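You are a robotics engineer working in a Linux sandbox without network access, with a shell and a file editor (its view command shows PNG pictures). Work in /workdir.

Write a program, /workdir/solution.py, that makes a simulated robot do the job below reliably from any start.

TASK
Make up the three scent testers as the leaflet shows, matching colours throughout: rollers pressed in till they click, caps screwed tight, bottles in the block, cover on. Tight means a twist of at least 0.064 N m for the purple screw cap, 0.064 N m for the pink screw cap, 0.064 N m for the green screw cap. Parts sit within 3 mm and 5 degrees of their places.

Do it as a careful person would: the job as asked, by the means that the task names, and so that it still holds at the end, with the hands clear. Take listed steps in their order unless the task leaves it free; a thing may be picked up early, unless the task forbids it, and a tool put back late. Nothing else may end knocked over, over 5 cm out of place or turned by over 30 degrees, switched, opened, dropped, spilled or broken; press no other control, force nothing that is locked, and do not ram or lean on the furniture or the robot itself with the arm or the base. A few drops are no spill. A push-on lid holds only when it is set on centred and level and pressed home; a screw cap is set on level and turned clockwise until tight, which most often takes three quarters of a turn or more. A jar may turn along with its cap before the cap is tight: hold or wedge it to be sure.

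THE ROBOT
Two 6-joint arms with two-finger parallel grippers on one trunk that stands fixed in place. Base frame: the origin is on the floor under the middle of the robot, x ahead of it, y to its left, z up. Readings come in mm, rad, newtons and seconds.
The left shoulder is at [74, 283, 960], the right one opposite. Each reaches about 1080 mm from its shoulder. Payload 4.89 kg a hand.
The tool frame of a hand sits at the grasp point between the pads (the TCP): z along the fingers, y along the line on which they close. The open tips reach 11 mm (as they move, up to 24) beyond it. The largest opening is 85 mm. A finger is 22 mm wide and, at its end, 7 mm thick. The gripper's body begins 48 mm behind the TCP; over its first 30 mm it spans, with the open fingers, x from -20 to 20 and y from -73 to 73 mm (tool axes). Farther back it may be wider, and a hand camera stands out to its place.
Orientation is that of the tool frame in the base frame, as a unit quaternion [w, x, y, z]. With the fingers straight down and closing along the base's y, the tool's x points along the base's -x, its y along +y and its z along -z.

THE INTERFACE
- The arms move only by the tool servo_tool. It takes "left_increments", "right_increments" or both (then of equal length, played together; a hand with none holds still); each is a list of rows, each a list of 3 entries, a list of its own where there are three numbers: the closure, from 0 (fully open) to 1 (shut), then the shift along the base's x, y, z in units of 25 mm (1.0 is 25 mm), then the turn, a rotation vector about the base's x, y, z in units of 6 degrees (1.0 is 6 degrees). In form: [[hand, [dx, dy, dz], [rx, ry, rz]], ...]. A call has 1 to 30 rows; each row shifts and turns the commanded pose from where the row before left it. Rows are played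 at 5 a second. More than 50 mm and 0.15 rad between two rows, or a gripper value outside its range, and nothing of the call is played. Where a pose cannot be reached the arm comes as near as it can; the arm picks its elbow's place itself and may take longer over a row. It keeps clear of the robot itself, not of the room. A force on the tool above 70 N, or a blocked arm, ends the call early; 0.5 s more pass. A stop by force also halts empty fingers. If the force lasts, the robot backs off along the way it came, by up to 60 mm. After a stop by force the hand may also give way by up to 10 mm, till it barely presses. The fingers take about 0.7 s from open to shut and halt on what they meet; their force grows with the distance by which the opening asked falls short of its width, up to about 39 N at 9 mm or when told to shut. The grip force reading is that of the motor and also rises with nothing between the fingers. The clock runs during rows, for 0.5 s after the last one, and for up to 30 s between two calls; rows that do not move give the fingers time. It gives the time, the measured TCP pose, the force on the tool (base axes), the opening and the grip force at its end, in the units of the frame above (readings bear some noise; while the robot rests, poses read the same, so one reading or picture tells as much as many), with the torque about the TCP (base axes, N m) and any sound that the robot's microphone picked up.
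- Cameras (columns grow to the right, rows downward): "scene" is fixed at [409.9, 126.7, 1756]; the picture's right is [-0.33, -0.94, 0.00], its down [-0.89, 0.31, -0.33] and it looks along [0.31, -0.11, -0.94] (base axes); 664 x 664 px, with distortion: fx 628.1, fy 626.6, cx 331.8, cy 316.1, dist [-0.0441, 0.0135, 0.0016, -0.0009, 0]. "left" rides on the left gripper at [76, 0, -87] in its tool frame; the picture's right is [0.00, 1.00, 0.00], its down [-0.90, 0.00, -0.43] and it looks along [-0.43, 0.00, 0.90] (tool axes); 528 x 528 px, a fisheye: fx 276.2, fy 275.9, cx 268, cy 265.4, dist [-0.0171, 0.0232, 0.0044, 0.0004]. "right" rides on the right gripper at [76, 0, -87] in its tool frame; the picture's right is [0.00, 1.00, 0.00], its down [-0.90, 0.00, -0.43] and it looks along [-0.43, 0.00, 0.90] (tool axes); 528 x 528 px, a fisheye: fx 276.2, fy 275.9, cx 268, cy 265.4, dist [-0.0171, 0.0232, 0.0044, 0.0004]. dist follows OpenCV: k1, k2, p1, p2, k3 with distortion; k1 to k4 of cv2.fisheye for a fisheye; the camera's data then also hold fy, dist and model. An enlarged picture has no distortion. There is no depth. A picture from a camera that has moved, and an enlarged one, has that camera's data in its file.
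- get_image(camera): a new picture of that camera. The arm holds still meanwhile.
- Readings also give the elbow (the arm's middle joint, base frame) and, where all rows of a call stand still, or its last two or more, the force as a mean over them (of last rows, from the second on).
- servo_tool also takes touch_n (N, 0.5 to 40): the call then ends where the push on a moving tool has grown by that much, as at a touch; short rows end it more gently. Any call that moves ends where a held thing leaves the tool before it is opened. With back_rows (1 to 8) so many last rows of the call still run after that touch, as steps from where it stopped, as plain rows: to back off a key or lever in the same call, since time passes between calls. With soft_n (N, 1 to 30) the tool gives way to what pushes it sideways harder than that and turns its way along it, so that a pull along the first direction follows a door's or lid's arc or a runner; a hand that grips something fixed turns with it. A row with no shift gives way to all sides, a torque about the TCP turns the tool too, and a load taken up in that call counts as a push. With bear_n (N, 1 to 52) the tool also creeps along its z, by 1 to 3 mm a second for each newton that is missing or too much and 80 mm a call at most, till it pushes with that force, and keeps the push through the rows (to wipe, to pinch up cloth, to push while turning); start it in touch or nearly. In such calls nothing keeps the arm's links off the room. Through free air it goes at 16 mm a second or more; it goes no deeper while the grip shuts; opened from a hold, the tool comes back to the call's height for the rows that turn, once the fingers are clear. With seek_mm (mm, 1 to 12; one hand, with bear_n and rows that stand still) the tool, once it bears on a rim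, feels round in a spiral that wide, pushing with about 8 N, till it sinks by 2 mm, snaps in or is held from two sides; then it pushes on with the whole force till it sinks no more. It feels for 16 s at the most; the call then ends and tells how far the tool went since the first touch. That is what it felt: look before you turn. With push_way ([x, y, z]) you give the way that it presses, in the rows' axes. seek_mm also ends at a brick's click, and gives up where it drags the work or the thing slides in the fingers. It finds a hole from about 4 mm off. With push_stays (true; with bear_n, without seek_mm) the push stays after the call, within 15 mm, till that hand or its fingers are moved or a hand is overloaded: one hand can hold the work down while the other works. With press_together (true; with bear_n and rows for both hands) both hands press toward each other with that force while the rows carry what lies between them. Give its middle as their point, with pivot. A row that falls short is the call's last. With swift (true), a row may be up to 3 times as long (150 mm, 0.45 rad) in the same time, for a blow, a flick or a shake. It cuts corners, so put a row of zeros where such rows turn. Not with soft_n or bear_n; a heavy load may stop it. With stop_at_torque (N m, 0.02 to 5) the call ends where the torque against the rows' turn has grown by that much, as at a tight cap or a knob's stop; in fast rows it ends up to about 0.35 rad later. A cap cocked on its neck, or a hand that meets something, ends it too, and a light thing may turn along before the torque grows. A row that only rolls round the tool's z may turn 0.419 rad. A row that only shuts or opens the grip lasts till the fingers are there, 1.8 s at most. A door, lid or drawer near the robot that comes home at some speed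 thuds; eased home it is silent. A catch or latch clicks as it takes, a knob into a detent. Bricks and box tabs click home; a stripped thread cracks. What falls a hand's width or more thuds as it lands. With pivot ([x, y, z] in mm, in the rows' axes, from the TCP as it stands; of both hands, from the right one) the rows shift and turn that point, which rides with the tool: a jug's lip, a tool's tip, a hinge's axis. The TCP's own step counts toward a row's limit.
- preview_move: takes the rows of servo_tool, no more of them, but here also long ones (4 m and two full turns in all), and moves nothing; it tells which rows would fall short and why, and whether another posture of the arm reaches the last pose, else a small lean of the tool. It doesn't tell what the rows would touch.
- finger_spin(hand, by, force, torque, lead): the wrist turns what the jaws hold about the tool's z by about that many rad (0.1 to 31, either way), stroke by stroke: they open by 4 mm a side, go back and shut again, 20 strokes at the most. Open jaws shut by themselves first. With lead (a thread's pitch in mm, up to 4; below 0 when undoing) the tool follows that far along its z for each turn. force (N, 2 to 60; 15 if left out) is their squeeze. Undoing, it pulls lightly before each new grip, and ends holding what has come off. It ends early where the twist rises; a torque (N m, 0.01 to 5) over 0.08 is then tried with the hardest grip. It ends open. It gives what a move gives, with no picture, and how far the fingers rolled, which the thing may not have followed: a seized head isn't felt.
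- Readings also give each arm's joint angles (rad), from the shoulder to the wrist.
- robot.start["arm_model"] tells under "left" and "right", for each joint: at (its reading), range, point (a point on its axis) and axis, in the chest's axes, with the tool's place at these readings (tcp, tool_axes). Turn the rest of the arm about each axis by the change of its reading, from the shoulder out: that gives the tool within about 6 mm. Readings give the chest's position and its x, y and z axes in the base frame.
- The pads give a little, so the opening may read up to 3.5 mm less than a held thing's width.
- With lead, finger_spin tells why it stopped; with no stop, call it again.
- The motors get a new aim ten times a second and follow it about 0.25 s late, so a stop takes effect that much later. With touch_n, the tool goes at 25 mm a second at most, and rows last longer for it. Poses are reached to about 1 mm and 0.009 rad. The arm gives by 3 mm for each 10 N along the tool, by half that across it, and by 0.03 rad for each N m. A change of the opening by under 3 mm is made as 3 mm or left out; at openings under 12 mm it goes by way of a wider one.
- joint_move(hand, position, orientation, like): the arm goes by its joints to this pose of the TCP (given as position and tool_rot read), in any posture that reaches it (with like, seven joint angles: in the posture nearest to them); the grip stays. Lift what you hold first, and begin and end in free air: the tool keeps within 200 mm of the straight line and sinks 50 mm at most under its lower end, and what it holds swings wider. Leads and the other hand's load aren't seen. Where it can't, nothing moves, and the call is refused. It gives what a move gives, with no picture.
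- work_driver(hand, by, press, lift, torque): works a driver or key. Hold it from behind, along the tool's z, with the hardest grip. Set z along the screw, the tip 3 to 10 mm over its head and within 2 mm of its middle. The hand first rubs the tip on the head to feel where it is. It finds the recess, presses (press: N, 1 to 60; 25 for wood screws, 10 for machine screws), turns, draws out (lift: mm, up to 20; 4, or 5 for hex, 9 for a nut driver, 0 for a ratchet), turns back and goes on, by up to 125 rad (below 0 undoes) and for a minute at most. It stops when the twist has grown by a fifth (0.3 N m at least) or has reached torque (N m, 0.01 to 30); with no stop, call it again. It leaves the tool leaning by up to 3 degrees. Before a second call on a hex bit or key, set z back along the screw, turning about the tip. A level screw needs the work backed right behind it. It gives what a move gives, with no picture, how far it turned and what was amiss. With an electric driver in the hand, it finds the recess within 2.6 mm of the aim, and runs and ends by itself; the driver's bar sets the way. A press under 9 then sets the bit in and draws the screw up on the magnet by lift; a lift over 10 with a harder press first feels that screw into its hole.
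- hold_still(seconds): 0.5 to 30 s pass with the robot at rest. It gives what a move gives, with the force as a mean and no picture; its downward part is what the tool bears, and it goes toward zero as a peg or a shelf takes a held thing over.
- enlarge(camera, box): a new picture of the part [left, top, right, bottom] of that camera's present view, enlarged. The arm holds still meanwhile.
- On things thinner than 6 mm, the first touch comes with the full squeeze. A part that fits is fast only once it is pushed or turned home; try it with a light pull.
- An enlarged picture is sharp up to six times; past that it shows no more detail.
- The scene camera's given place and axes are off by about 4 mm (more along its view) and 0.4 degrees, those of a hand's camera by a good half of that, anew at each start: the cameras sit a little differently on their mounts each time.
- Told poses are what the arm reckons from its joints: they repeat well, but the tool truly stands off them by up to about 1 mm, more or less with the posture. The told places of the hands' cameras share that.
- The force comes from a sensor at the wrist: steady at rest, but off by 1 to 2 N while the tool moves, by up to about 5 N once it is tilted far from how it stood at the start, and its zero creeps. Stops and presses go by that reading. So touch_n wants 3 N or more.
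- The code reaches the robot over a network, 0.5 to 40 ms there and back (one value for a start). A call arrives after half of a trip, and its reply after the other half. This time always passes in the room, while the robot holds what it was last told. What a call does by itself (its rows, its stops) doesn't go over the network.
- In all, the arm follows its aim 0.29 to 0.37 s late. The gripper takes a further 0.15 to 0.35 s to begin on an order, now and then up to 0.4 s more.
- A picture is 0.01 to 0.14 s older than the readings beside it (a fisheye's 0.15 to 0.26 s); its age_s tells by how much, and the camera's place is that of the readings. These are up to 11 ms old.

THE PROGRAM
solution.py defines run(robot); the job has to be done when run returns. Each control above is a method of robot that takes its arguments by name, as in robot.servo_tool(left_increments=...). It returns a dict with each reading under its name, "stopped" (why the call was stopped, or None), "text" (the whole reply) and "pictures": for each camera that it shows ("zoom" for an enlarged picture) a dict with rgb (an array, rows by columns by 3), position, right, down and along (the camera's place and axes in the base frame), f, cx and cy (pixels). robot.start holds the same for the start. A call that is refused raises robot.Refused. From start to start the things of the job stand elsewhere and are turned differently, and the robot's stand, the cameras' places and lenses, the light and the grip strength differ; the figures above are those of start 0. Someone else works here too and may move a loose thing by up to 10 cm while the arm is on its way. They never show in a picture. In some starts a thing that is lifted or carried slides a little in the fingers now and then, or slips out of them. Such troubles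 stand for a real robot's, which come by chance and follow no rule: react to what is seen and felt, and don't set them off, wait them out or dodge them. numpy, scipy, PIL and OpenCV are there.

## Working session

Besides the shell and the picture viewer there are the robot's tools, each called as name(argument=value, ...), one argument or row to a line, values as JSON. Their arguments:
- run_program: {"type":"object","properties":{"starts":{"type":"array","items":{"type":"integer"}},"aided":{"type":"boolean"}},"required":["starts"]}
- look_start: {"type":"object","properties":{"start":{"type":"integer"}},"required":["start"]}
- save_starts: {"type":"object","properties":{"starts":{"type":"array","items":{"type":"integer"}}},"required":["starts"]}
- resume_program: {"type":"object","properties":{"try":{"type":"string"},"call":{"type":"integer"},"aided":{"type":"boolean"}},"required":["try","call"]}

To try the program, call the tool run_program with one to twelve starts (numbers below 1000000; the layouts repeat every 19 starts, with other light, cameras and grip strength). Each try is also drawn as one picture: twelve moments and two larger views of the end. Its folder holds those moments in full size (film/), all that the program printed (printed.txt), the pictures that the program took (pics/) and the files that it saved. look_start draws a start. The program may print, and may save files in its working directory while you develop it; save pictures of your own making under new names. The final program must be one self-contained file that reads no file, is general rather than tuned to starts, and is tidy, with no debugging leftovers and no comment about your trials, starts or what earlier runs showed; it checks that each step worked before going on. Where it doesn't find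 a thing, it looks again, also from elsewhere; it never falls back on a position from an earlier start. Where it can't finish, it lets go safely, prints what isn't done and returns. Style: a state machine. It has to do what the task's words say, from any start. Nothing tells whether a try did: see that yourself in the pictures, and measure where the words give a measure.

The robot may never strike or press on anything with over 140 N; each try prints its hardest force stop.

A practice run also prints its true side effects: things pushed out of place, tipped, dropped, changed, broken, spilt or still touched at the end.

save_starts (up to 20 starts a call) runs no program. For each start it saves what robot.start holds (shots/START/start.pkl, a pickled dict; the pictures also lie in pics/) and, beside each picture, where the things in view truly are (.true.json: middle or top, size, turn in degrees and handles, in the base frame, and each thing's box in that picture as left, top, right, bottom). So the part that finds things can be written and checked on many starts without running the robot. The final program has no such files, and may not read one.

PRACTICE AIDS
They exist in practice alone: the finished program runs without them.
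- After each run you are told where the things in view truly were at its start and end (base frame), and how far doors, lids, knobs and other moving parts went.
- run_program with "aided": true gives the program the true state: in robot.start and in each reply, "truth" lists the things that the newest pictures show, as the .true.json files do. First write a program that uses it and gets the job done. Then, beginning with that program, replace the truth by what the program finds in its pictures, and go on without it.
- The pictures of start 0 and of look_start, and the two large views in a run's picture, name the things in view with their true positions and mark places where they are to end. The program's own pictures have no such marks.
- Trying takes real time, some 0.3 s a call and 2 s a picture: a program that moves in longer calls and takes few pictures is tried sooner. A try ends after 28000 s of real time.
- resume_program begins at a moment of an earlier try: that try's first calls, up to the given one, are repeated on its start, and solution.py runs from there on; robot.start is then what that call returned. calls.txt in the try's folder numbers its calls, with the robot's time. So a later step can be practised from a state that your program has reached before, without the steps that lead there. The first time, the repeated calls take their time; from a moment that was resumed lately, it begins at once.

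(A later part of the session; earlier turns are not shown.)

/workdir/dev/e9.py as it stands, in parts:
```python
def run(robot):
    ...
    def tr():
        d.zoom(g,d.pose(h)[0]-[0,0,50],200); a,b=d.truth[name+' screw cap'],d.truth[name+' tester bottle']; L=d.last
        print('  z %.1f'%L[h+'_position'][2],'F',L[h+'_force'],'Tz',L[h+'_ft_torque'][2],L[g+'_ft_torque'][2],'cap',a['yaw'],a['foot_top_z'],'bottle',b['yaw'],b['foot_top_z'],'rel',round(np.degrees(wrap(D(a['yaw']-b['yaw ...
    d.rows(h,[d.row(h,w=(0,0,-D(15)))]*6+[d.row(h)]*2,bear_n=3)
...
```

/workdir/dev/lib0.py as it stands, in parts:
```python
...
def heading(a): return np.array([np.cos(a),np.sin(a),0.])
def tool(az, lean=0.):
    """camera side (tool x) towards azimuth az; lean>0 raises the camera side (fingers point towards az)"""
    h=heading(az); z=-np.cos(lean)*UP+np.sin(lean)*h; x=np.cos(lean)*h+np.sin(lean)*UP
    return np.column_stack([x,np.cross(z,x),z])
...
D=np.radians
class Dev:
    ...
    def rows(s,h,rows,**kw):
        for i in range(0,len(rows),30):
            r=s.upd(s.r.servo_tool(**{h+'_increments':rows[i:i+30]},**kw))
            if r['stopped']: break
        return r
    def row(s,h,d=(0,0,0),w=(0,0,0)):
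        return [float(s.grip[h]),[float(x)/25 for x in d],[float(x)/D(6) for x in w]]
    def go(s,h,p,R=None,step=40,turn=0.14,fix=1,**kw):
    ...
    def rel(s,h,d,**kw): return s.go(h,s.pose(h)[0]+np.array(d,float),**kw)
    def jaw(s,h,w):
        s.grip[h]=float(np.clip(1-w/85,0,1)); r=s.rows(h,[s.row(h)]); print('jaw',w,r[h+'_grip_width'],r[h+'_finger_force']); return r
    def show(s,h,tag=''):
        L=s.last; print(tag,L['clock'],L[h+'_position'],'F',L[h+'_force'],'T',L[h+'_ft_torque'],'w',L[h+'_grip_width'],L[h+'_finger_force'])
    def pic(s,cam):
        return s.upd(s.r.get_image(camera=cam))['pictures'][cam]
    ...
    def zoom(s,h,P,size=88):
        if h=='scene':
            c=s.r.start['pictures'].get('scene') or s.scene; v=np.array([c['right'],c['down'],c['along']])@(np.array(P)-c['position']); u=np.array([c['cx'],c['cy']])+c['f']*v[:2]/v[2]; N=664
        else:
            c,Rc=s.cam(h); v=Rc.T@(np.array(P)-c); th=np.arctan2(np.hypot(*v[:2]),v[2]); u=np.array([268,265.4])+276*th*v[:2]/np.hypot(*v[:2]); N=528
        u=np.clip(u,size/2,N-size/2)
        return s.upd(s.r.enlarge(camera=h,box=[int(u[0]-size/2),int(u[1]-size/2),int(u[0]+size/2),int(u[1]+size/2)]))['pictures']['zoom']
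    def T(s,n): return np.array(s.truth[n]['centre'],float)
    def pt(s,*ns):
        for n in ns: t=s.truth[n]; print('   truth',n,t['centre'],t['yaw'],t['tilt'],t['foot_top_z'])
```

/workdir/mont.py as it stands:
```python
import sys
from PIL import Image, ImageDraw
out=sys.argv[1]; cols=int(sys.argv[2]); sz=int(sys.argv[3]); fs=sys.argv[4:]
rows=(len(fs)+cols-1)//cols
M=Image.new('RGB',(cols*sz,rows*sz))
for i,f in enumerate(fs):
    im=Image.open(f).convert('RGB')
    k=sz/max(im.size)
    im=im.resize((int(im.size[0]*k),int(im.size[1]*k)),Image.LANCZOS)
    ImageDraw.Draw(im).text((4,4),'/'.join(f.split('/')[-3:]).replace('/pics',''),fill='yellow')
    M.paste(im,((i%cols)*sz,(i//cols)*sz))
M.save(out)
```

resume_program(
  try="009_start0",
  call=263,
  aided=true,
)

```text
start 0: the program ran to its end; ended at 352 s after 58 calls; force stops 0; side effects: ts green is still touched; ts green cap is still touched; picture: runs/011_start0/film.png
truly, at the start (base frame, mm): tester block middle [768.0, 46.0, 765.0], turned 59.0 degrees; purple tester bottle middle [671.0, 389.0, 779.0], turned -87.0 degrees; pink tester bottle middle [785.0, 154.0, 779.0], turned -106.0 degrees; green tester bottle middle [658.0, 206.0, 779.0], turned -92.0 degrees; clear cover middle [801.0, 406.0, 789.0], turned 117.0 degrees; purple roller middle [729.0, -212.0, 757.0], turned -8.0 degrees; purple screw cap middle [666.0, -214.0, 761.0], turned 5.0 degrees; pink roller middle [658.0, -169.0, 757.0], turned 93.0 degrees; pink screw cap middle [718.0, -128.0, 761.0], turned 33.0 degrees; green roller middle [693.0, -73.0, 757.0], turned -172.0 degrees; green screw cap middle [717.0, 219.0, 761.0], turned 112.0 degrees; roller rack middle [800.0, -140.0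, 756.0], turned -90.0 degrees
truly, at the end (base frame, mm): tester block middle [769.0, 47.0, 765.0], turned 58.0 degrees; purple tester bottle middle [748.0, 11.0, 787.0], turned -87.0 degrees; pink tester bottle middle [769.0, 47.0, 787.0], turned -108.0 degrees; green tester bottle middle [791.0, 81.0, 872.0], turned -159.0 degrees; clear cover middle [801.0, 406.0, 789.0], turned 117.0 degrees; purple roller middle [729.0, -212.0, 757.0], turned -8.0 degrees; purple screw cap middle [666.0, -214.0, 761.0], turned 5.0 degrees; pink roller middle [658.0, -169.0, 757.0], turned 93.0 degrees; pink screw cap middle [718.0, -128.0, 761.0], turned 33.0 degrees; green screw cap middle [791.0, 81.0, 906.0], turned -154.0 degrees; leaflet middle [950.0, 65.0, 870.0], turned -93.0 degrees; roller rack middle [800.0, -140.0, 756.0], turned -90.0 degrees; spray button middle [1125.0, 56.0, 854.0], slid to -0.0 (shut 0.0, open 4.0); spray head middle [1125.0, 56.0, 801.0], turned -50.0 degrees; record card middle [998.0, 314.0, 751.0], turned -88.0 degrees; paper straw middle [1095.0, 216.0, 754.0], turned -92.0 degrees
truly, parts that move: spray button slides from 0 (shut) to 4 (open) mm: -0 at the start, -0 to -0 on the way, -0 at the end
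, 'roll': np.float64(1.5732883370292363), 'w1': array([ 751.80082932, -312.18228487,  916.22121626]), 'q6': np.float64(0.2120672765260959)}
 322.6 [791.1, 82.2, 930.4] F [0.0, 0.6, -0.1] T [-0.09, 0.01, 0.0] w 22.3 38.9
 322.6 [793.7, 69.4, 865.7] F [-3.3, -1.1, -1.0] T [0.16, -0.07, -0.38] w 50.4 0.1
jaw 0 24.8 38.8
 325.9 [790.9, 82.2, 930.4] F [-0.9, 0.3, -0.1] T [-0.08, 0.02, 0.0] w 22.3 38.1
 325.9 [793.8, 69.4, 865.7] F [-3.2, -1.0, -1.3] T [0.18, -0.07, -0.45] w 24.8 38.9
  z 930.3 F [0.7, 0.2, 0.0] Tz 0.04 -0.42 cap -120.0 [890.0, 921.0] bottle -147.0 [843.0, 901.0] rel 27 tool 130
  z 930.2 F [0.0, 0.3, 0.3] Tz 0.06 -0.42 cap -125.0 [890.0, 921.0] bottle -147.0 [843.0, 901.0] rel 22 tool 125
  z 930.2 F [-0.1, 0.0, 0.7] Tz 0.09 -0.49 cap -130.0 [890.0, 921.0] bottle -147.0 [843.0, 901.0] rel 17 tool 120
  z 930.1 F [0.3, 0.5, 0.0] Tz 0.12 -0.53 cap -136.0 [890.0, 921.0] bottle -147.0 [843.0, 901.0] rel 11 tool 115
  z 930.1 F [0.3, -0.1, 0.4] Tz 0.11 -0.47 cap -141.0 [890.0, 921.0] bottle -147.0 [843.0, 901.0] rel 6 tool 110
  z 930.2 F [1.1, 0.0, -0.6] Tz 0.33 -0.69 cap -143.0 [890.0, 921.0] bottle -148.0 [843.0, 902.0] rel 5 tool 106
  z 930.1 F [0.6, 1.2, 1.2] Tz 0.31 -0.7 cap -143.0 [890.0, 921.0] bottle -148.0 [843.0, 901.0] rel 5 tool 100
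  z 930.2 F [2.9, 1.5, 0.4] Tz 0.23 -0.57 cap -142.0 [890.0, 921.0] bottle -148.0 [843.0, 902.0] rel 6 tool 95
  z 930.1 F [1.3, 1.7, 0.3] Tz 0.13 -0.5 cap -142.0 [890.0, 921.0] bottle -148.0 [843.0, 902.0] rel 6 tool 90
  z 930.1 F [1.2, 0.2, 0.4] Tz 0.15 -0.49 cap -142.0 [890.0, 921.0] bottle -148.0 [843.0, 901.0] rel 6 tool 85
  z 930.1 F [2.8, 0.6, 0.3] Tz 0.35 -0.67 cap -143.0 [890.0, 921.0] bottle -148.0 [843.0, 901.0] rel 5 tool 80
  z 930.2 F [3.0, -0.3, -0.2] Tz 0.43 -0.77 cap -145.0 [890.0, 921.0] bottle -150.0 [843.0, 902.0] rel 5 tool 75
  z 930.2 F [3.1, -0.5, 0.5] Tz 0.3 -0.6 cap -150.0 [890.0, 921.0] bottle -156.0 [843.0, 902.0] rel 6 tool 70
  z 930.7 F [3.8, -1.0, -0.1] Tz 0.46 -0.83 cap -154.0 [890.0, 922.0] bottle -160.0 [844.0, 902.0] rel 6 tool 66
  z 930.5 F [4.2, -0.4, 0.2] Tz 0.35 -0.69 cap -154.0 [890.0, 922.0] bottle -160.0 [843.0, 902.0] rel 6 tool 60
  z 930.4 F [4.2, -0.6, 0.2] Tz 0.26 -0.61 cap -154.0 [890.0, 921.0] bottle -159.0 [843.0, 902.0] rel 5 tool 55
  z 930.4 F [3.8, -0.9, 0.2] Tz 0.17 -0.55 cap -154.0 [890.0, 921.0] bottle -159.0 [843.0, 902.0] rel 5 tool 50
  z 930.4 F [3.0, -1.0, 0.0] Tz 0.1 -0.48 cap -154.0 [890.0, 921.0] bottle -159.0 [843.0, 902.0] rel 5 tool 45
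```

```bash
cd /workdir; cat runs/011_start0/printed.txt | cut -c1-200 | head -18; python3 mont.py /tmp/a.png 2 600 $(ls runs/011_start0/pics/*.png | head -4)
```

```text
jaw 34 34.6 0.0
jaw 0 22.3 38.6
jaw 50 50.4 0.1
{'az': np.float64(0.154607035485743), 'elbow': np.float64(1.0772960913075385), 'c': np.float64(0.4737113716797277), 'roll': np.float64(1.5732883370292363), 'w1': array([ 751.80082932, -312.18228487,  
 322.6 [791.1, 82.2, 930.4] F [0.0, 0.6, -0.1] T [-0.09, 0.01, 0.0] w 22.3 38.9
 322.6 [793.7, 69.4, 865.7] F [-3.3, -1.1, -1.0] T [0.16, -0.07, -0.38] w 50.4 0.1
jaw 0 24.8 38.8
 325.9 [790.9, 82.2, 930.4] F [-0.9, 0.3, -0.1] T [-0.08, 0.02, 0.0] w 22.3 38.1
 325.9 [793.8, 69.4, 865.7] F [-3.2, -1.0, -1.3] T [0.18, -0.07, -0.45] w 24.8 38.9
  z 930.3 F [0.7, 0.2, 0.0] Tz 0.04 -0.42 cap -120.0 [890.0, 921.0] bottle -147.0 [843.0, 901.0] rel 27 tool 130
  z 930.2 F [0.0, 0.3, 0.3] Tz 0.06 -0.42 cap -125.0 [890.0, 921.0] bottle -147.0 [843.0, 901.0] rel 22 tool 125
  z 930.2 F [-0.1, 0.0, 0.7] Tz 0.09 -0.49 cap -130.0 [890.0, 921.0] bottle -147.0 [843.0, 901.0] rel 17 tool 120
  z 930.1 F [0.3, 0.5, 0.0] Tz 0.12 -0.53 cap -136.0 [890.0, 921.0] bottle -147.0 [843.0, 901.0] rel 11 tool 115
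  z 930.1 F [0.3, -0.1, 0.4] Tz 0.11 -0.47 cap -141.0 [890.0, 921.0] bottle -147.0 [843.0, 901.0] rel 6 tool 110
  z 930.2 F [1.1, 0.0, -0.6] Tz 0.33 -0.69 cap -143.0 [890.0, 921.0] bottle -148.0 [843.0, 902.0] rel 5 tool 106
  z 930.1 F [0.6, 1.2, 1.2] Tz 0.31 -0.7 cap -143.0 [890.0, 921.0] bottle -148.0 [843.0, 901.0] rel 5 tool 100
  z 930.2 F [2.9, 1.5, 0.4] Tz 0.23 -0.57 cap -142.0 [890.0, 921.0] bottle -148.0 [843.0, 902.0] rel 6 tool 95
  z 930.1 F [1.3, 1.7, 0.3] Tz 0.13 -0.5 cap -142.0 [890.0, 921.0] bottle -148.0 [843.0, 902.0] rel 6 tool 90
```

View /tmp/a.png

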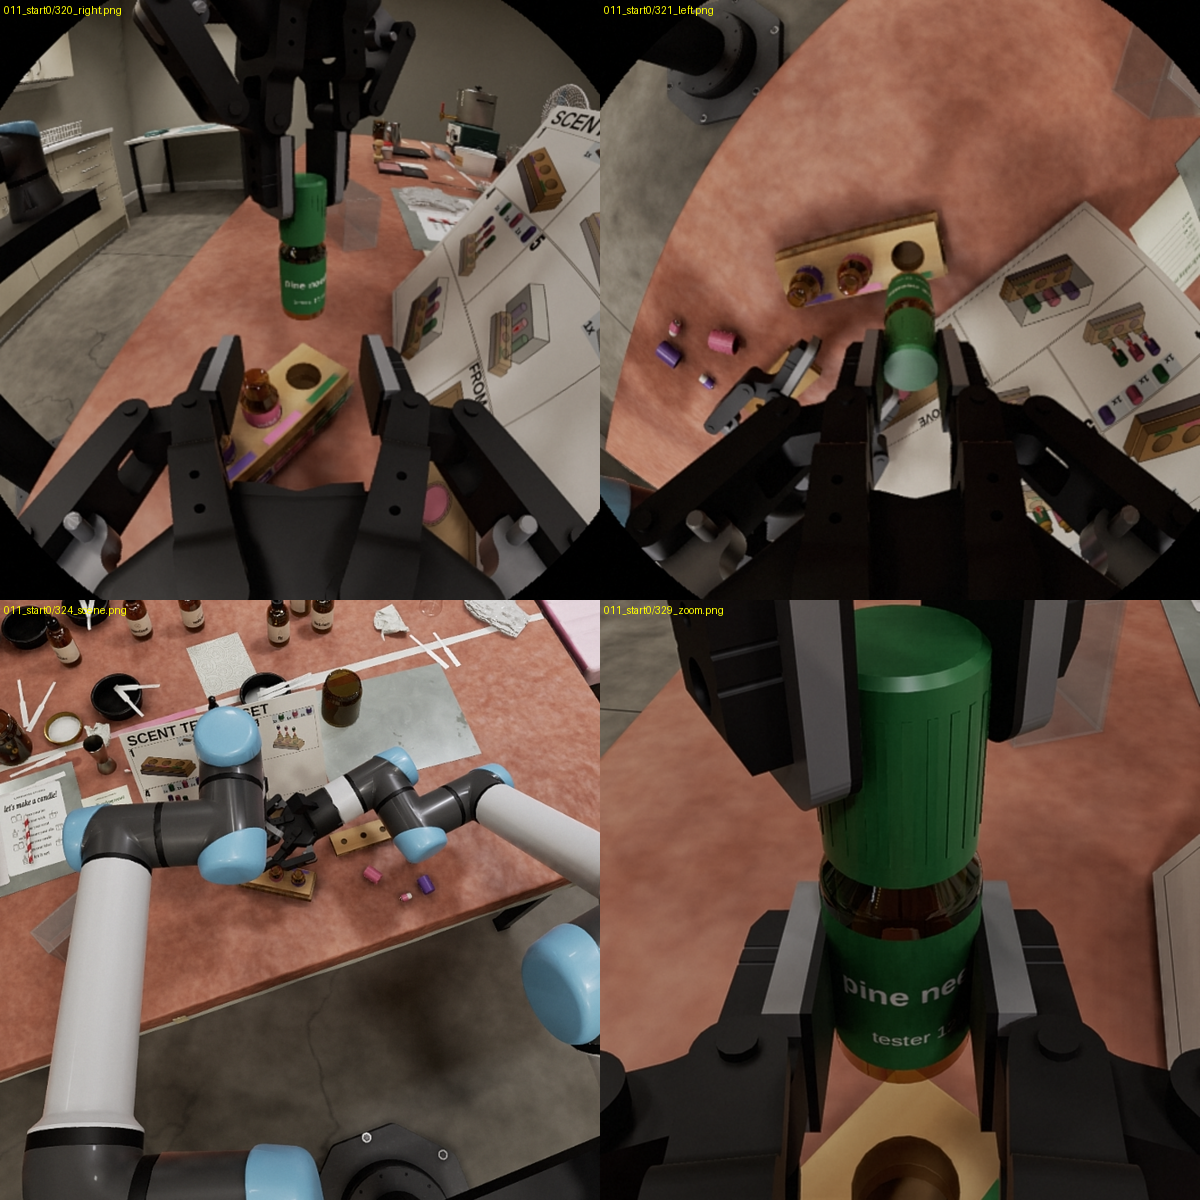

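```bash
cd /workdir/dev && cat > e10.py <<'EOF'
def run(robot):
    d=Dev(robot); h='left'; g='right'
    d.pic('scene')
    C=d.T('clear cover'); K=d.T('tester block')
    d.jaw(h,85); R=tool(D(117))
    d.go(h,[C[0],C[1],900],R); d.zoom(h,C,300); d.go(h,[C[0],C[1],828]); d.jaw(h,0); d.show(h)
    d.rel(h,[0,0,110]); d.pic(h); d.pt('clear cover')
    d.go(h,[K[0],K[1],938],tool(D(59))); d.go(h,[K[0],K[1],870]); d.pic(h); d.zoom(h,K+heading(D(59))*70,150); d.pt('clear cover')
    d.go(h,[K[0],K[1],835],step=2,touch_n=4); d.show(h); d.pic(h); d.pt('clear cover')
    for i in range(8):
        r=d.rows(h,[d.row(h,(0,0,-2)),d.row(h),d.row(h)]); d.show(h,'push')
    d.rows(h,[d.row(h,(0,0,4))]*4)
    d.jaw(h,75); d.rel(h,[0,0,40]); d.jaw(h,0); d.rel(h,[0,0,-20]); d.pic(h); d.pt('clear cover')
    for i in range(14):
        r=d.rows(h,[d.row(h,(0,0,-2)),d.row(h),d.row(h)]); d.show(h,'push')
        if r[h+'_force'][2]>45: break
    d.rel(h,[0,0,70]); d.jaw(h,85); d.go(h,[K[0],K[1],920],tool(D(149))); d.zoom(h,K,250); d.pt('clear cover')
    d.go(h,[K[0],K[1],920],tool(D(59))); d.go(h,[K[0],K[1],846]); d.jaw(h,0); d.rel(h,[0,0,8]); d.show(h); d.pic(h); d.pt('clear cover','tester block'); d.rel(h,[0,0,-8]); d.jaw(h,85); d.rel(h,[0,0,100])
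    # pictures of the right hand
    d.go(h,[600,330,1000],tool(D(-90),D(62)))
    for az,w in ((0+15,85),(15,25),(90,25)):
        d.jaw(g,w); d.go(g,[600,-130,930],tool(D(az)+np.pi) if az==15 else tool(D(az)))
        if az==15: d.go(g,[600,-130,930],tool(np.pi))
        d.go(h,[600,280,1000],tool(D(-90),D(80))); d.zoom(h,[600,-130,1020],220)
EOF
cat lib0.py e10.py > ../solution.py
```

```text
(no output)
```

resume_program(
  try="004_start0",
  call=74,
  aided=true,
)

```text
start 0: the program ran to its end; ended at 191 s after 93 calls; force stops 0; side effects: none; picture: runs/012_start0/film.png
truly, at the start (base frame, mm): tester block middle [768.0, 46.0, 765.0], turned 59.0 degrees; purple tester bottle middle [671.0, 389.0, 779.0], turned -87.0 degrees; pink tester bottle middle [785.0, 154.0, 779.0], turned -106.0 degrees; green tester bottle middle [658.0, 206.0, 779.0], turned -92.0 degrees; clear cover middle [801.0, 406.0, 789.0], turned 117.0 degrees; purple roller middle [729.0, -212.0, 757.0], turned -8.0 degrees; purple screw cap middle [666.0, -214.0, 761.0], turned 5.0 degrees; pink roller middle [658.0, -169.0, 757.0], turned 93.0 degrees; pink screw cap middle [718.0, -128.0, 761.0], turned 33.0 degrees; green roller middle [693.0, -73.0, 757.0], turned -172.0 degrees; green screw cap middle [717.0, 219.0, 761.0], turned 112.0 degrees; roller rack middle [800.0, -140.0, 756.0], turned -90.0 degrees
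truly, at the end (base frame, mm): tester block middle [769.0, 46.0, 765.0], turned 59.0 degrees; purple tester bottle middle [748.0, 10.0, 787.0], turned -86.0 degrees; pink tester bottle middle [769.0, 46.0, 787.0], turned -106.0 degrees; green tester bottle middle [790.0, 82.0, 787.0], turned -92.0 degrees; clear cover middle [769.0, 45.0, 805.0], turned 59.0 degrees; purple roller middle [729.0, -212.0, 757.0], turned -8.0 degrees; purple screw cap middle [666.0, -214.0, 761.0], turned 5.0 degrees; pink roller middle [658.0, -169.0, 757.0], turned 93.0 degrees; pink screw cap middle [718.0, -128.0, 761.0], turned 33.0 degrees; green roller middle [693.0, -73.0, 757.0], turned -172.0 degrees; green screw cap middle [717.0, 219.0, 761.0], turned 112.0 degrees; roller rack middle [800.0, -140.0, 756.0], turned -90.0 degrees; leaflet middle [950.0, 65.0, 870.0], turned -93.0 degrees
truly, parts that move: spray button slides from 0 (shut) to 4 (open) mm: -0 at the start, -0 to -0 on the way, -0 at the end
ne, as far along as the tool got"]
 101.4 [767.9, 45.9, 854.7] F [-0.3, 0.2, 1.0] T [-0.03, -0.03, -0.01] w 54.0 38.8
   truth clear cover [768.0, 46.0, 816.0] 59.0 0 [776.0, 855.0]
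push 102.6 [767.9, 45.8, 854.7] F [-0.7, 0.6, 4.5] T [-0.02, 0.04, 0.01] w 54.0 38.3
push 103.8 [768.1, 45.5, 853.8] F [-0.6, 0.5, 6.6] T [-0.02, 0.05, 0.0] w 54.0 39.2
push 105.0 [768.2, 45.8, 852.0] F [-0.8, 0.0, 5.9] T [0.05, 0.0, 0.0] w 54.0 37.9
push 106.2 [767.8, 45.9, 850.1] F [-1.0, 0.3, 5.8] T [-0.01, -0.1, 0.0] w 54.0 38.8
push 107.5 [768.1, 45.8, 848.9] F [-1.3, 0.3, 8.1] T [0.03, -0.03, 0.01] w 54.0 38.4
push 108.7 [768.3, 45.5, 847.7] F [-1.3, 0.5, 8.8] T [0.01, -0.03, 0.0] w 54.0 38.8
push 109.9 [768.0, 45.6, 846.3] F [-0.2, 0.4, 9.3] T [-0.05, -0.08, 0.0] w 54.0 39.1
push 111.1 [768.3, 45.8, 844.4] F [0.9, 0.7, 10.0] T [-0.1, 0.05, -0.02] w 54.0 38.5
jaw 75 75.2 0.0
jaw 0 0.0 30.8
   truth clear cover [768.0, 46.0, 805.0] 59.0 0 [766.0, 844.0]
push 120.5 [767.6, 45.9, 873.3] F [0.1, 0.3, 0.1] T [-0.05, 0.01, 0.01] w 0.0 30.8
push 121.7 [767.7, 45.9, 871.3] F [-0.6, 0.6, 0.3] T [-0.09, -0.09, 0.01] w 0.0 30.8
push 122.9 [767.7, 45.9, 869.6] F [-0.5, -0.4, 0.7] T [0.05, -0.06, 0.01] w 0.0 30.8
push 124.1 [767.6, 46.0, 867.8] F [-0.7, -0.1, 2.0] T [0.02, -0.06, 0.02] w 0.0 29.1
push 125.3 [767.6, 46.0, 867.7] F [-1.0, 0.1, 5.0] T [0.04, -0.05, 0.01] w 0.0 28.6
push 126.5 [767.7, 45.9, 867.6] F [-1.6, 0.3, 8.8] T [0.04, -0.04, 0.03] w 0.0 28.5
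push 127.8 [767.8, 45.8, 867.6] F [-2.5, 0.8, 12.7] T [0.05, 0.0, 0.03] w 0.0 28.7
push 129.0 [767.7, 45.9, 867.5] F [-1.0, 0.4, 15.8] T [0.03, -0.02, 0.01] w 0.0 28.4
push 130.2 [767.7, 45.8, 867.5] F [-1.8, 0.7, 19.1] T [0.02, -0.01, 0.01] w 0.0 28.7
push 131.4 [767.8, 45.8, 867.4] F [-2.5, 1.0, 22.9] T [0.04, 0.02, 0.0] w 0.0 29.5
push 132.6 [767.9, 45.7, 867.4] F [-3.5, 1.4, 26.6] T [0.06, 0.03, 0.01] w 0.0 28.8
push 133.8 [768.0, 45.7, 867.4] F [-4.4, 1.7, 30.3] T [0.07, 0.05, 0.0] w 0.0 29.4
push 135.1 [768.3, 45.4, 867.1] F [-5.3, 2.4, 34.1] T [0.03, 0.08, 0.0] w 0.0 28.7
push 136.3 [768.5, 45.3, 867.1] F [-6.3, 2.7, 37.5] T [0.06, 0.08, 0.01] w 0.0 28.8
jaw 85 85.0 0.0
   truth clear cover [768.0, 46.0, 805.0] 59.0 0 [766.0, 844.0]
jaw 0 54.0 38.7
 154.2 [768.8, 46.0, 854.4] F [-0.8, 0.8, -3.2] T [-0.11, -0.11, -0.01] w 54.0 38.5
   truth clear cover [769.0, 46.0, 814.0] 59.0 0 [774.0, 853.0]
   truth tester block [769.0, 46.0, 774.0] 59.0 0 [758.0, 789.0]
jaw 85 85.3 0.1
jaw 85 85.3 0.1
jaw 25 25.2 0.1
jaw 25 25.2 0.0
```

```bash
cd /workdir; cat runs/012_start0/printed.txt | cut -c1-200 | head -24; python3 mont.py /tmp/a.png 4 400 $(ls runs/012_start0/pics/*.png | tail -n +2)
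```

```text
jaw 85 85.3 0.0
jaw 0 54.0 38.5
 90.6 [800.9, 406.0, 828.2] F [-0.3, -0.3, 0.3] T [-0.11, -0.06, -0.03] w 54.0 38.5
   truth clear cover [802.0, 405.0, 899.0] 117.0 0 [860.0, 938.0]
   truth clear cover [768.0, 46.0, 831.0] 59.0 0 [791.0, 870.0]
   !! ["stopped in row 11 (left hand): the force on the tool changed by as much as was asked; the commanded pose now lies on the row's line, as far along as the tool got"]
 101.4 [767.9, 45.9, 854.7] F [-0.3, 0.2, 1.0] T [-0.03, -0.03, -0.01] w 54.0 38.8
   truth clear cover [768.0, 46.0, 816.0] 59.0 0 [776.0, 855.0]
push 102.6 [767.9, 45.8, 854.7] F [-0.7, 0.6, 4.5] T [-0.02, 0.04, 0.01] w 54.0 38.3
push 103.8 [768.1, 45.5, 853.8] F [-0.6, 0.5, 6.6] T [-0.02, 0.05, 0.0] w 54.0 39.2
push 105.0 [768.2, 45.8, 852.0] F [-0.8, 0.0, 5.9] T [0.05, 0.0, 0.0] w 54.0 37.9
push 106.2 [767.8, 45.9, 850.1] F [-1.0, 0.3, 5.8] T [-0.01, -0.1, 0.0] w 54.0 38.8
push 107.5 [768.1, 45.8, 848.9] F [-1.3, 0.3, 8.1] T [0.03, -0.03, 0.01] w 54.0 38.4
push 108.7 [768.3, 45.5, 847.7] F [-1.3, 0.5, 8.8] T [0.01, -0.03, 0.0] w 54.0 38.8
push 109.9 [768.0, 45.6, 846.3] F [-0.2, 0.4, 9.3] T [-0.05, -0.08, 0.0] w 54.0 39.1
push 111.1 [768.3, 45.8, 844.4] F [0.9, 0.7, 10.0] T [-0.1, 0.05, -0.02] w 54.0 38.5
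jaw 75 75.2 0.0
jaw 0 0.0 30.8
   truth clear cover [768.0, 46.0, 805.0] 59.0 0 [766.0, 844.0]
push 120.5 [767.6, 45.9, 873.3] F [0.1, 0.3, 0.1] T [-0.05, 0.01, 0.01] w 0.0 30.8
push 121.7 [767.7, 45.9, 871.3] F [-0.6, 0.6, 0.3] T [-0.09, -0.09, 0.01] w 0.0 30.8
push 122.9 [767.7, 45.9, 869.6] F [-0.5, -0.4, 0.7] T [0.05, -0.06, 0.01] w 0.0 30.8
push 124.1 [767.6, 46.0, 867.8] F [-0.7, -0.1, 2.0] T [0.02, -0.06, 0.02] w 0.0 29.1
push 125.3 [767.6, 46.0, 867.7] F [-1.0, 0.1, 5.0] T [0.04, -0.05, 0.01] w 0.0 28.6
```

View /tmp/a.png

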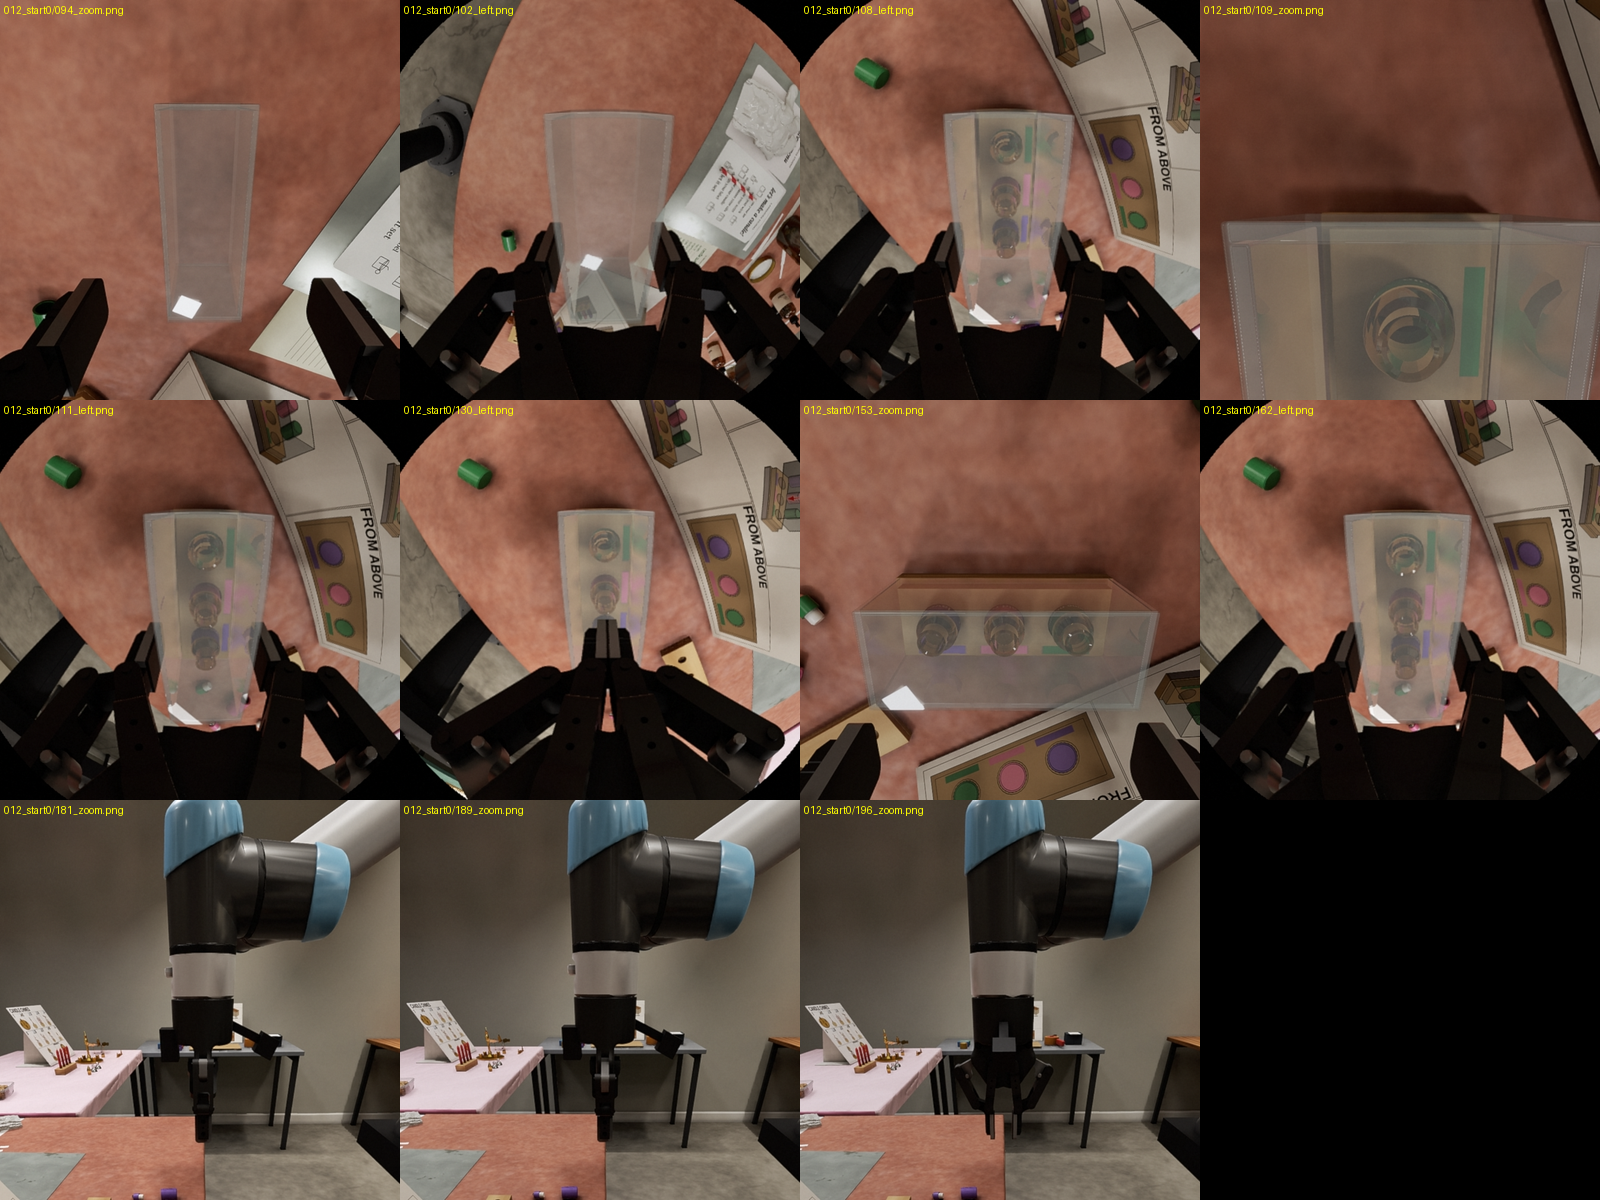

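```bash
cd /workdir/dev && cat > meas.py <<'EOF'
import numpy as np, json, cv2
def load(f):
    c=json.load(open(f+'.json')); c['rgb']=cv2.imread(f+'.png'); return c
def proj(c,P):
    v=(P-np.array(c['position']))@np.array([c['right'],c['down'],c['along']]).T
    return np.stack([c['cx']+c['f']*v[...,0]/v[...,2],c['cy']+c['f']*v[...,1]/v[...,2]],-1)
def ortho(c,o,a,b,ra,rb,k,grid=10,gain=1):
    A,B=np.meshgrid(np.arange(ra[0],ra[1],1/k),np.arange(rb[1],rb[0],-1/k))
    u=proj(c,np.array(o)+A[...,None]*np.array(a)+B[...,None]*np.array(b)).astype('f4')
    im=cv2.remap(c['rgb'],u[...,0],u[...,1],cv2.INTER_CUBIC)
    im=(255*(im/255)**gain).astype('u1')
    for x in np.arange(np.ceil(ra[0]/grid)*grid,ra[1],grid):
        X=int((x-ra[0])*k); im[::3,X]=(0,255,255); cv2.putText(im,'%g'%x,(X+1,10),0,.33,(0,255,0))
    for y in np.arange(np.ceil(rb[0]/grid)*grid+grid,rb[1],grid):
        Y=int((rb[1]-y)*k); im[Y,::3]=(0,255,255); cv2.putText(im,'%g'%y,(0,Y-1),0,.33,(0,255,0))
    return im
if __name__=='__main__':
    ims=[ortho(load('../runs/012_start0/pics/%d_zoom'%n),[600,-130,930],[-1,0,0],[0,0,1],(-90,r),(-40,330),2.6,20,.55) for n,r in((189,190),(196,100))]
    cv2.imwrite('/tmp/a.png',np.hstack(ims))
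    a=ortho(load('../runs/005_start0/pics/097_zoom'),[693,-73,757.5],[-.99,-.139,0],[-.139,.99,0],(-16,16),(-16,16),16,2)
    b=ortho(load('../runs/006_start0/pics/187_zoom'),[717,219,761.5],[-.375,.927,0],[-.927,-.375,0],(-20,20),(-16,16),16,2)
    c=ortho(load('../runs/003_start0/pics/027_zoom'),[768,46,780],[.515,.857,0],[-.857,.515,0],(-79,80),(-35,35),7.245,10)
    W=a.shape[1]+b.shape[1]
    cv2.imwrite('/tmp/b.png',np.vstack([np.hstack([a,b]),cv2.resize(c,(W,c.shape[0]))]))
EOF
python3 meas.py
```

```text
(no output)
```

View /tmp/a.png

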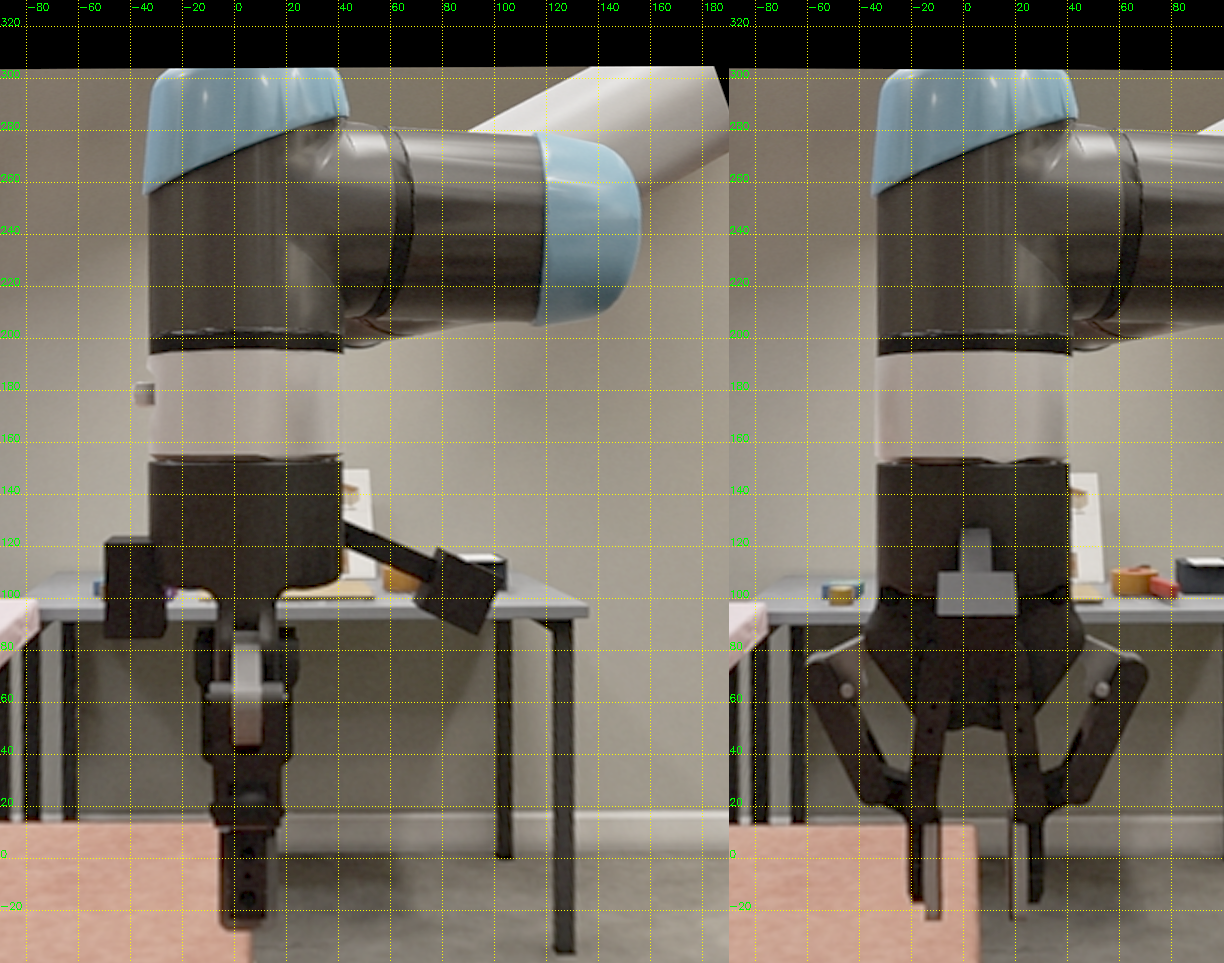

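View /tmp/b.png

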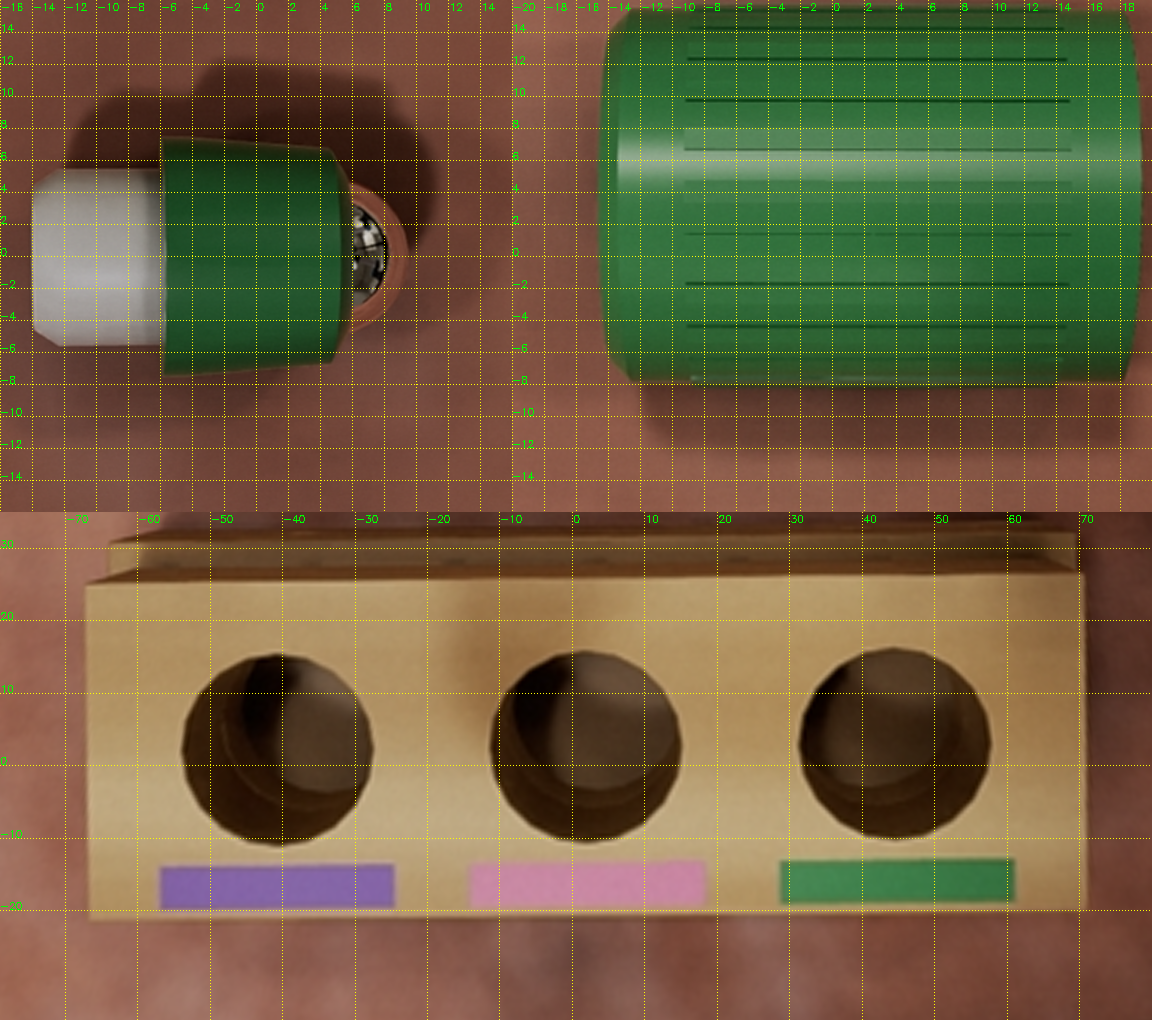

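```bash
cd /workdir/dev && cat > e11.py <<'EOF'
def run(robot):
    d=Dev(robot); h='left'; out=[]
    d.go(h,[780,60,880],tool(D(149)),fix=0)
    cmd=np.array([780,60,880.])
    def step(v,still=0):
        nonlocal cmd
        cmd=cmd+v; d.rows(h,[d.row(h,v)]+[d.row(h)]*still); out.append(np.r_[cmd,d.last[h+'_position'],d.last[h+'_tool_rot'],d.last[h+'_joint angles']])
    for a in range(3):
        e=np.eye(3)[a]
        for i in range(20): step(e*.15)
        for i in range(20): step(-e*.15)
    rng=np.random.default_rng(0)
    for i in range(30):
        v=rng.normal(size=3)*8; step(v); step(-v)
    np.save('fine.npy',np.array(out))
EOF
cat lib0.py e11.py > ../solution.py
```

```text
(no output)
```

run_program(
  starts=[0],
)

```text
start 0: the program ran to its end; ended at 150 s after 181 calls; force stops 0; side effects: none; picture: runs/013_start0/film.png
truly, at the start (base frame, mm): tester block middle [768.0, 46.0, 765.0], turned 59.0 degrees; purple tester bottle middle [671.0, 389.0, 779.0], turned -87.0 degrees; pink tester bottle middle [785.0, 154.0, 779.0], turned -106.0 degrees; green tester bottle middle [658.0, 206.0, 779.0], turned -92.0 degrees; clear cover middle [801.0, 406.0, 789.0], turned 117.0 degrees; purple roller middle [729.0, -212.0, 757.0], turned -8.0 degrees; purple screw cap middle [666.0, -214.0, 761.0], turned 5.0 degrees; pink roller middle [658.0, -169.0, 757.0], turned 93.0 degrees; pink screw cap middle [718.0, -128.0, 761.0], turned 33.0 degrees; green roller middle [693.0, -73.0, 757.0], turned -172.0 degrees; green screw cap middle [717.0, 219.0, 761.0], turned 112.0 degrees; roller rack middle [800.0, -140.0, 756.0], turned -90.0 degrees
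truly, at the end (base frame, mm): tester block middle [768.0, 46.0, 765.0], turned 59.0 degrees; purple tester bottle middle [671.0, 389.0, 779.0], turned -87.0 degrees; pink tester bottle middle [785.0, 154.0, 779.0], turned -106.0 degrees; green tester bottle middle [658.0, 206.0, 779.0], turned -92.0 degrees; clear cover middle [801.0, 406.0, 789.0], turned 117.0 degrees; purple roller middle [729.0, -212.0, 757.0], turned -8.0 degrees; purple screw cap middle [666.0, -214.0, 761.0], turned 5.0 degrees; pink roller middle [658.0, -169.0, 757.0], turned 93.0 degrees; pink screw cap middle [718.0, -128.0, 761.0], turned 33.0 degrees; green roller middle [693.0, -73.0, 757.0], turned -172.0 degrees; green screw cap middle [717.0, 219.0, 761.0], turned 112.0 degrees; leaflet middle [950.0, 65.0, 870.0], turned -93.0 degrees; roller rack middle [800.0, -140.0, 756.0], turned -90.0 degrees; spray button middle [1125.0, 56.0, 854.0], slid to -0.0 (shut 0.0, open 4.0); spray head middle [1125.0, 56.0, 801.0], turned -50.0 degrees; record card middle [998.0, 314.0, 751.0], turned -88.0 degrees
truly, parts that move: spray button slides from 0 (shut) to 4 (open) mm: -0 at the start, -0 to -0 on the way, -0 at the end
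```

```bash
cd /workdir; ls runs/013_start0; python3 -c "
import numpy as np
o=np.load('runs/013_start0/fine.npy'); np.set_printoptions(suppress=True,linewidth=200,precision=3)
last=None
for i,r in enumerate(o[:120]):
    if last is None or np.abs(r[3:6]-last).max()>0.11: print(i,r[:3]-[780,60,880],r[3:6]-[780,60,880],r[6:10],r[10:])
    last=r[3:6]
print((o[121::2,3:6]-[780,60,880]).T.round(1)); print((o[120::2,3:6]-o[120::2,:3]).T.round(1));print((o[120::2,:3]-[780,60,880]).T.round(0))
"; python3 -c "import matplotlib; print('mpl')"
```

```text
calls.txt
film
film.png
fine.npy
pics
printed.txt
solution.py
0 [0.15 0.   0.  ] [0.2 0.4 0.4] [ 0.001  0.266  0.964 -0.001] [ 0.295  0.852  0.     1.025  1.876  1.567 -0.243]
6 [1.05 0.   0.  ] [1.1 0.1 0.6] [ 0.001  0.266  0.964 -0.001] [ 0.295  0.853  0.     1.019  1.874  1.567 -0.243]
7 [1.2 0.  0. ] [1.  0.1 0.4] [ 0.001  0.266  0.964 -0.001] [ 0.295  0.853  0.     1.019  1.874  1.567 -0.243]
17 [2.7 0.  0. ] [ 2.2 -0.5  0.5] [ 0.001  0.266  0.964 -0.001] [ 0.295  0.857  0.     1.014  1.871  1.567 -0.243]
25 [2.1 0.  0. ] [ 0.9 -0.1  0.4] [ 0.001  0.266  0.964 -0.001] [ 0.295  0.853  0.     1.019  1.874  1.567 -0.243]
35 [0.6 0.  0. ] [0.2 0.4 0.3] [ 0.001  0.266  0.964 -0.001] [ 0.295  0.852  0.     1.025  1.876  1.567 -0.243]
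46 [0.   1.05 0.  ] [0.6 1.1 0.2] [ 0.001  0.266  0.964 -0.001] [ 0.293  0.852  0.     1.025  1.876  1.567 -0.244]
56 [0.   2.55 0.  ] [-0.1  2.4  0.4] [ 0.001  0.266  0.964 -0.001] [ 0.293  0.848  0.     1.031  1.88   1.567 -0.246]
65 [0.  2.1 0. ] [0.2 1.2 0.2] [ 0.001  0.266  0.964 -0.001] [ 0.293  0.852  0.     1.025  1.876  1.567 -0.244]
76 [0.   0.45 0.  ] [-0.1  0.2  0.4] [ 0.001  0.266  0.964 -0.001] [ 0.295  0.852  0.     1.025  1.876  1.567 -0.243]
84 [0.   0.   0.75] [0.3 0.1 1.4] [ 0.001  0.266  0.964 -0.001] [ 0.295  0.85   0.     1.023  1.874  1.567 -0.243]
94 [0.   0.   2.25] [0.1 0.1 2.3] [ 0.001  0.266  0.964 -0.001] [ 0.295  0.85   0.     1.023  1.873  1.567 -0.243]
95 [0.  0.  2.4] [0.1 0.1 2.1] [ 0.001  0.266  0.964 -0.001] [ 0.295  0.85   0.     1.023  1.873  1.567 -0.243]
109 [0.  0.  1.5] [0.2 0.3 0.9] [ 0.001  0.266  0.964 -0.001] [ 0.295  0.852  0.     1.023  1.874  1.567 -0.243]
119 [0. 0. 0.] [ 0.1  0.1 -0.1] [ 0.001  0.266  0.964 -0.001] [ 0.295  0.852  0.     1.025  1.876  1.567 -0.243]
[[ 0.3  0.1  0.3  0.4 -0.1 -0.4 -0.2 -0.4 -0.1  0.5  0.2  0.1  0.2  0.2  0.2 -0.1  0.1 -0.1  0.4  0.3 -0.3 -0.4 -0.3 -0.4 -0.1 -0.4 -0.4 -0.4 -0.1 -0.1]
 [ 0.3  0.2  0.3  0.1  0.6  0.1  0.3  0.1  0.3  0.2  0.1  0.1  0.2  0.3  0.4  0.3  0.3  0.2 -0.3  0.2  0.3  0.6  0.3  0.2  0.4 -0.1  0.2  0.3  0.1 -0.2]
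 [ 0.1  0.1 -0.2  0.6  0.5  0.   0.1  0.4  0.4  0.5  0.1  0.   0.4  0.3  0.   0.   0.   0.5  0.3  0.2  0.2  0.1  0.4  0.4  0.4  0.7  0.2  0.5  0.6  0.5]]
[[-0.   0.2  0.1  0.2  0.3 -0.1  0.2 -0.4 -0.5  0.1 -0.  -0.1  0.7 -0.4 -0.4 -0.1 -0.3  0.1  0.1 -0.2 -0.   0.3  0.1  0.4  0.4  0.5  0.2  0.5 -0.1 -0.3]
 [-0.1  0.1  0.4  0.6  0.6  0.5  0.2  0.5 -0.1  0.6  0.5  0.3  0.5  0.8  0.2  0.6  0.7  0.6  0.5  0.5  0.2  0.1  0.2  0.3  0.5  0.2  0.8  0.5  0.8  0.3]
 [-0.   0.3  0.7  0.2  0.8  0.8  0.3 -0.5  0.3  0.5  0.6  0.8  0.6 -0.1  1.1  0.3  1.1 -0.3  0.3  0.3  0.8  0.5  0.6  0.6  0.   0.1  0.6  0.5 -0.1 -0.3]]
[[  1.   1.  10. -10. -19.  -6.   3.  11.   7.  -7.  -8.   4.  -5.  12.  11.  -3.  14. -10. -10.   6.  -3.  -4.  13. -18.   8. -11.   0.  -5. -10.  10.]
 [ -1.  -4.   8.  -5.  -2.  -4.   8.  -5.   1.  -4.  -2.   2.  -1. -10.   6.  12.  11.  -0.   3.  -9.  -9.   3.  11.   0.  -5.  -5.  16.  -3.   5.  -6.]
 [  5.   3.  -6.   0. -10.  -3.  -1.   3.  -6.   2.  -1.   3.   6.  12.   2.  16.   3.   5.   3.  -5.  14.  -2.   5.   5.  15.   7.   2.  -9.   5.  14.]]Traceback (most recent call last):
  File "<string>", line 1, in <module>
    import matplotlib; print('mpl')
    ^^^^^^^^^^^^^^^^^
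ModuleNotFoundError: No module named 'matplotlib'
```

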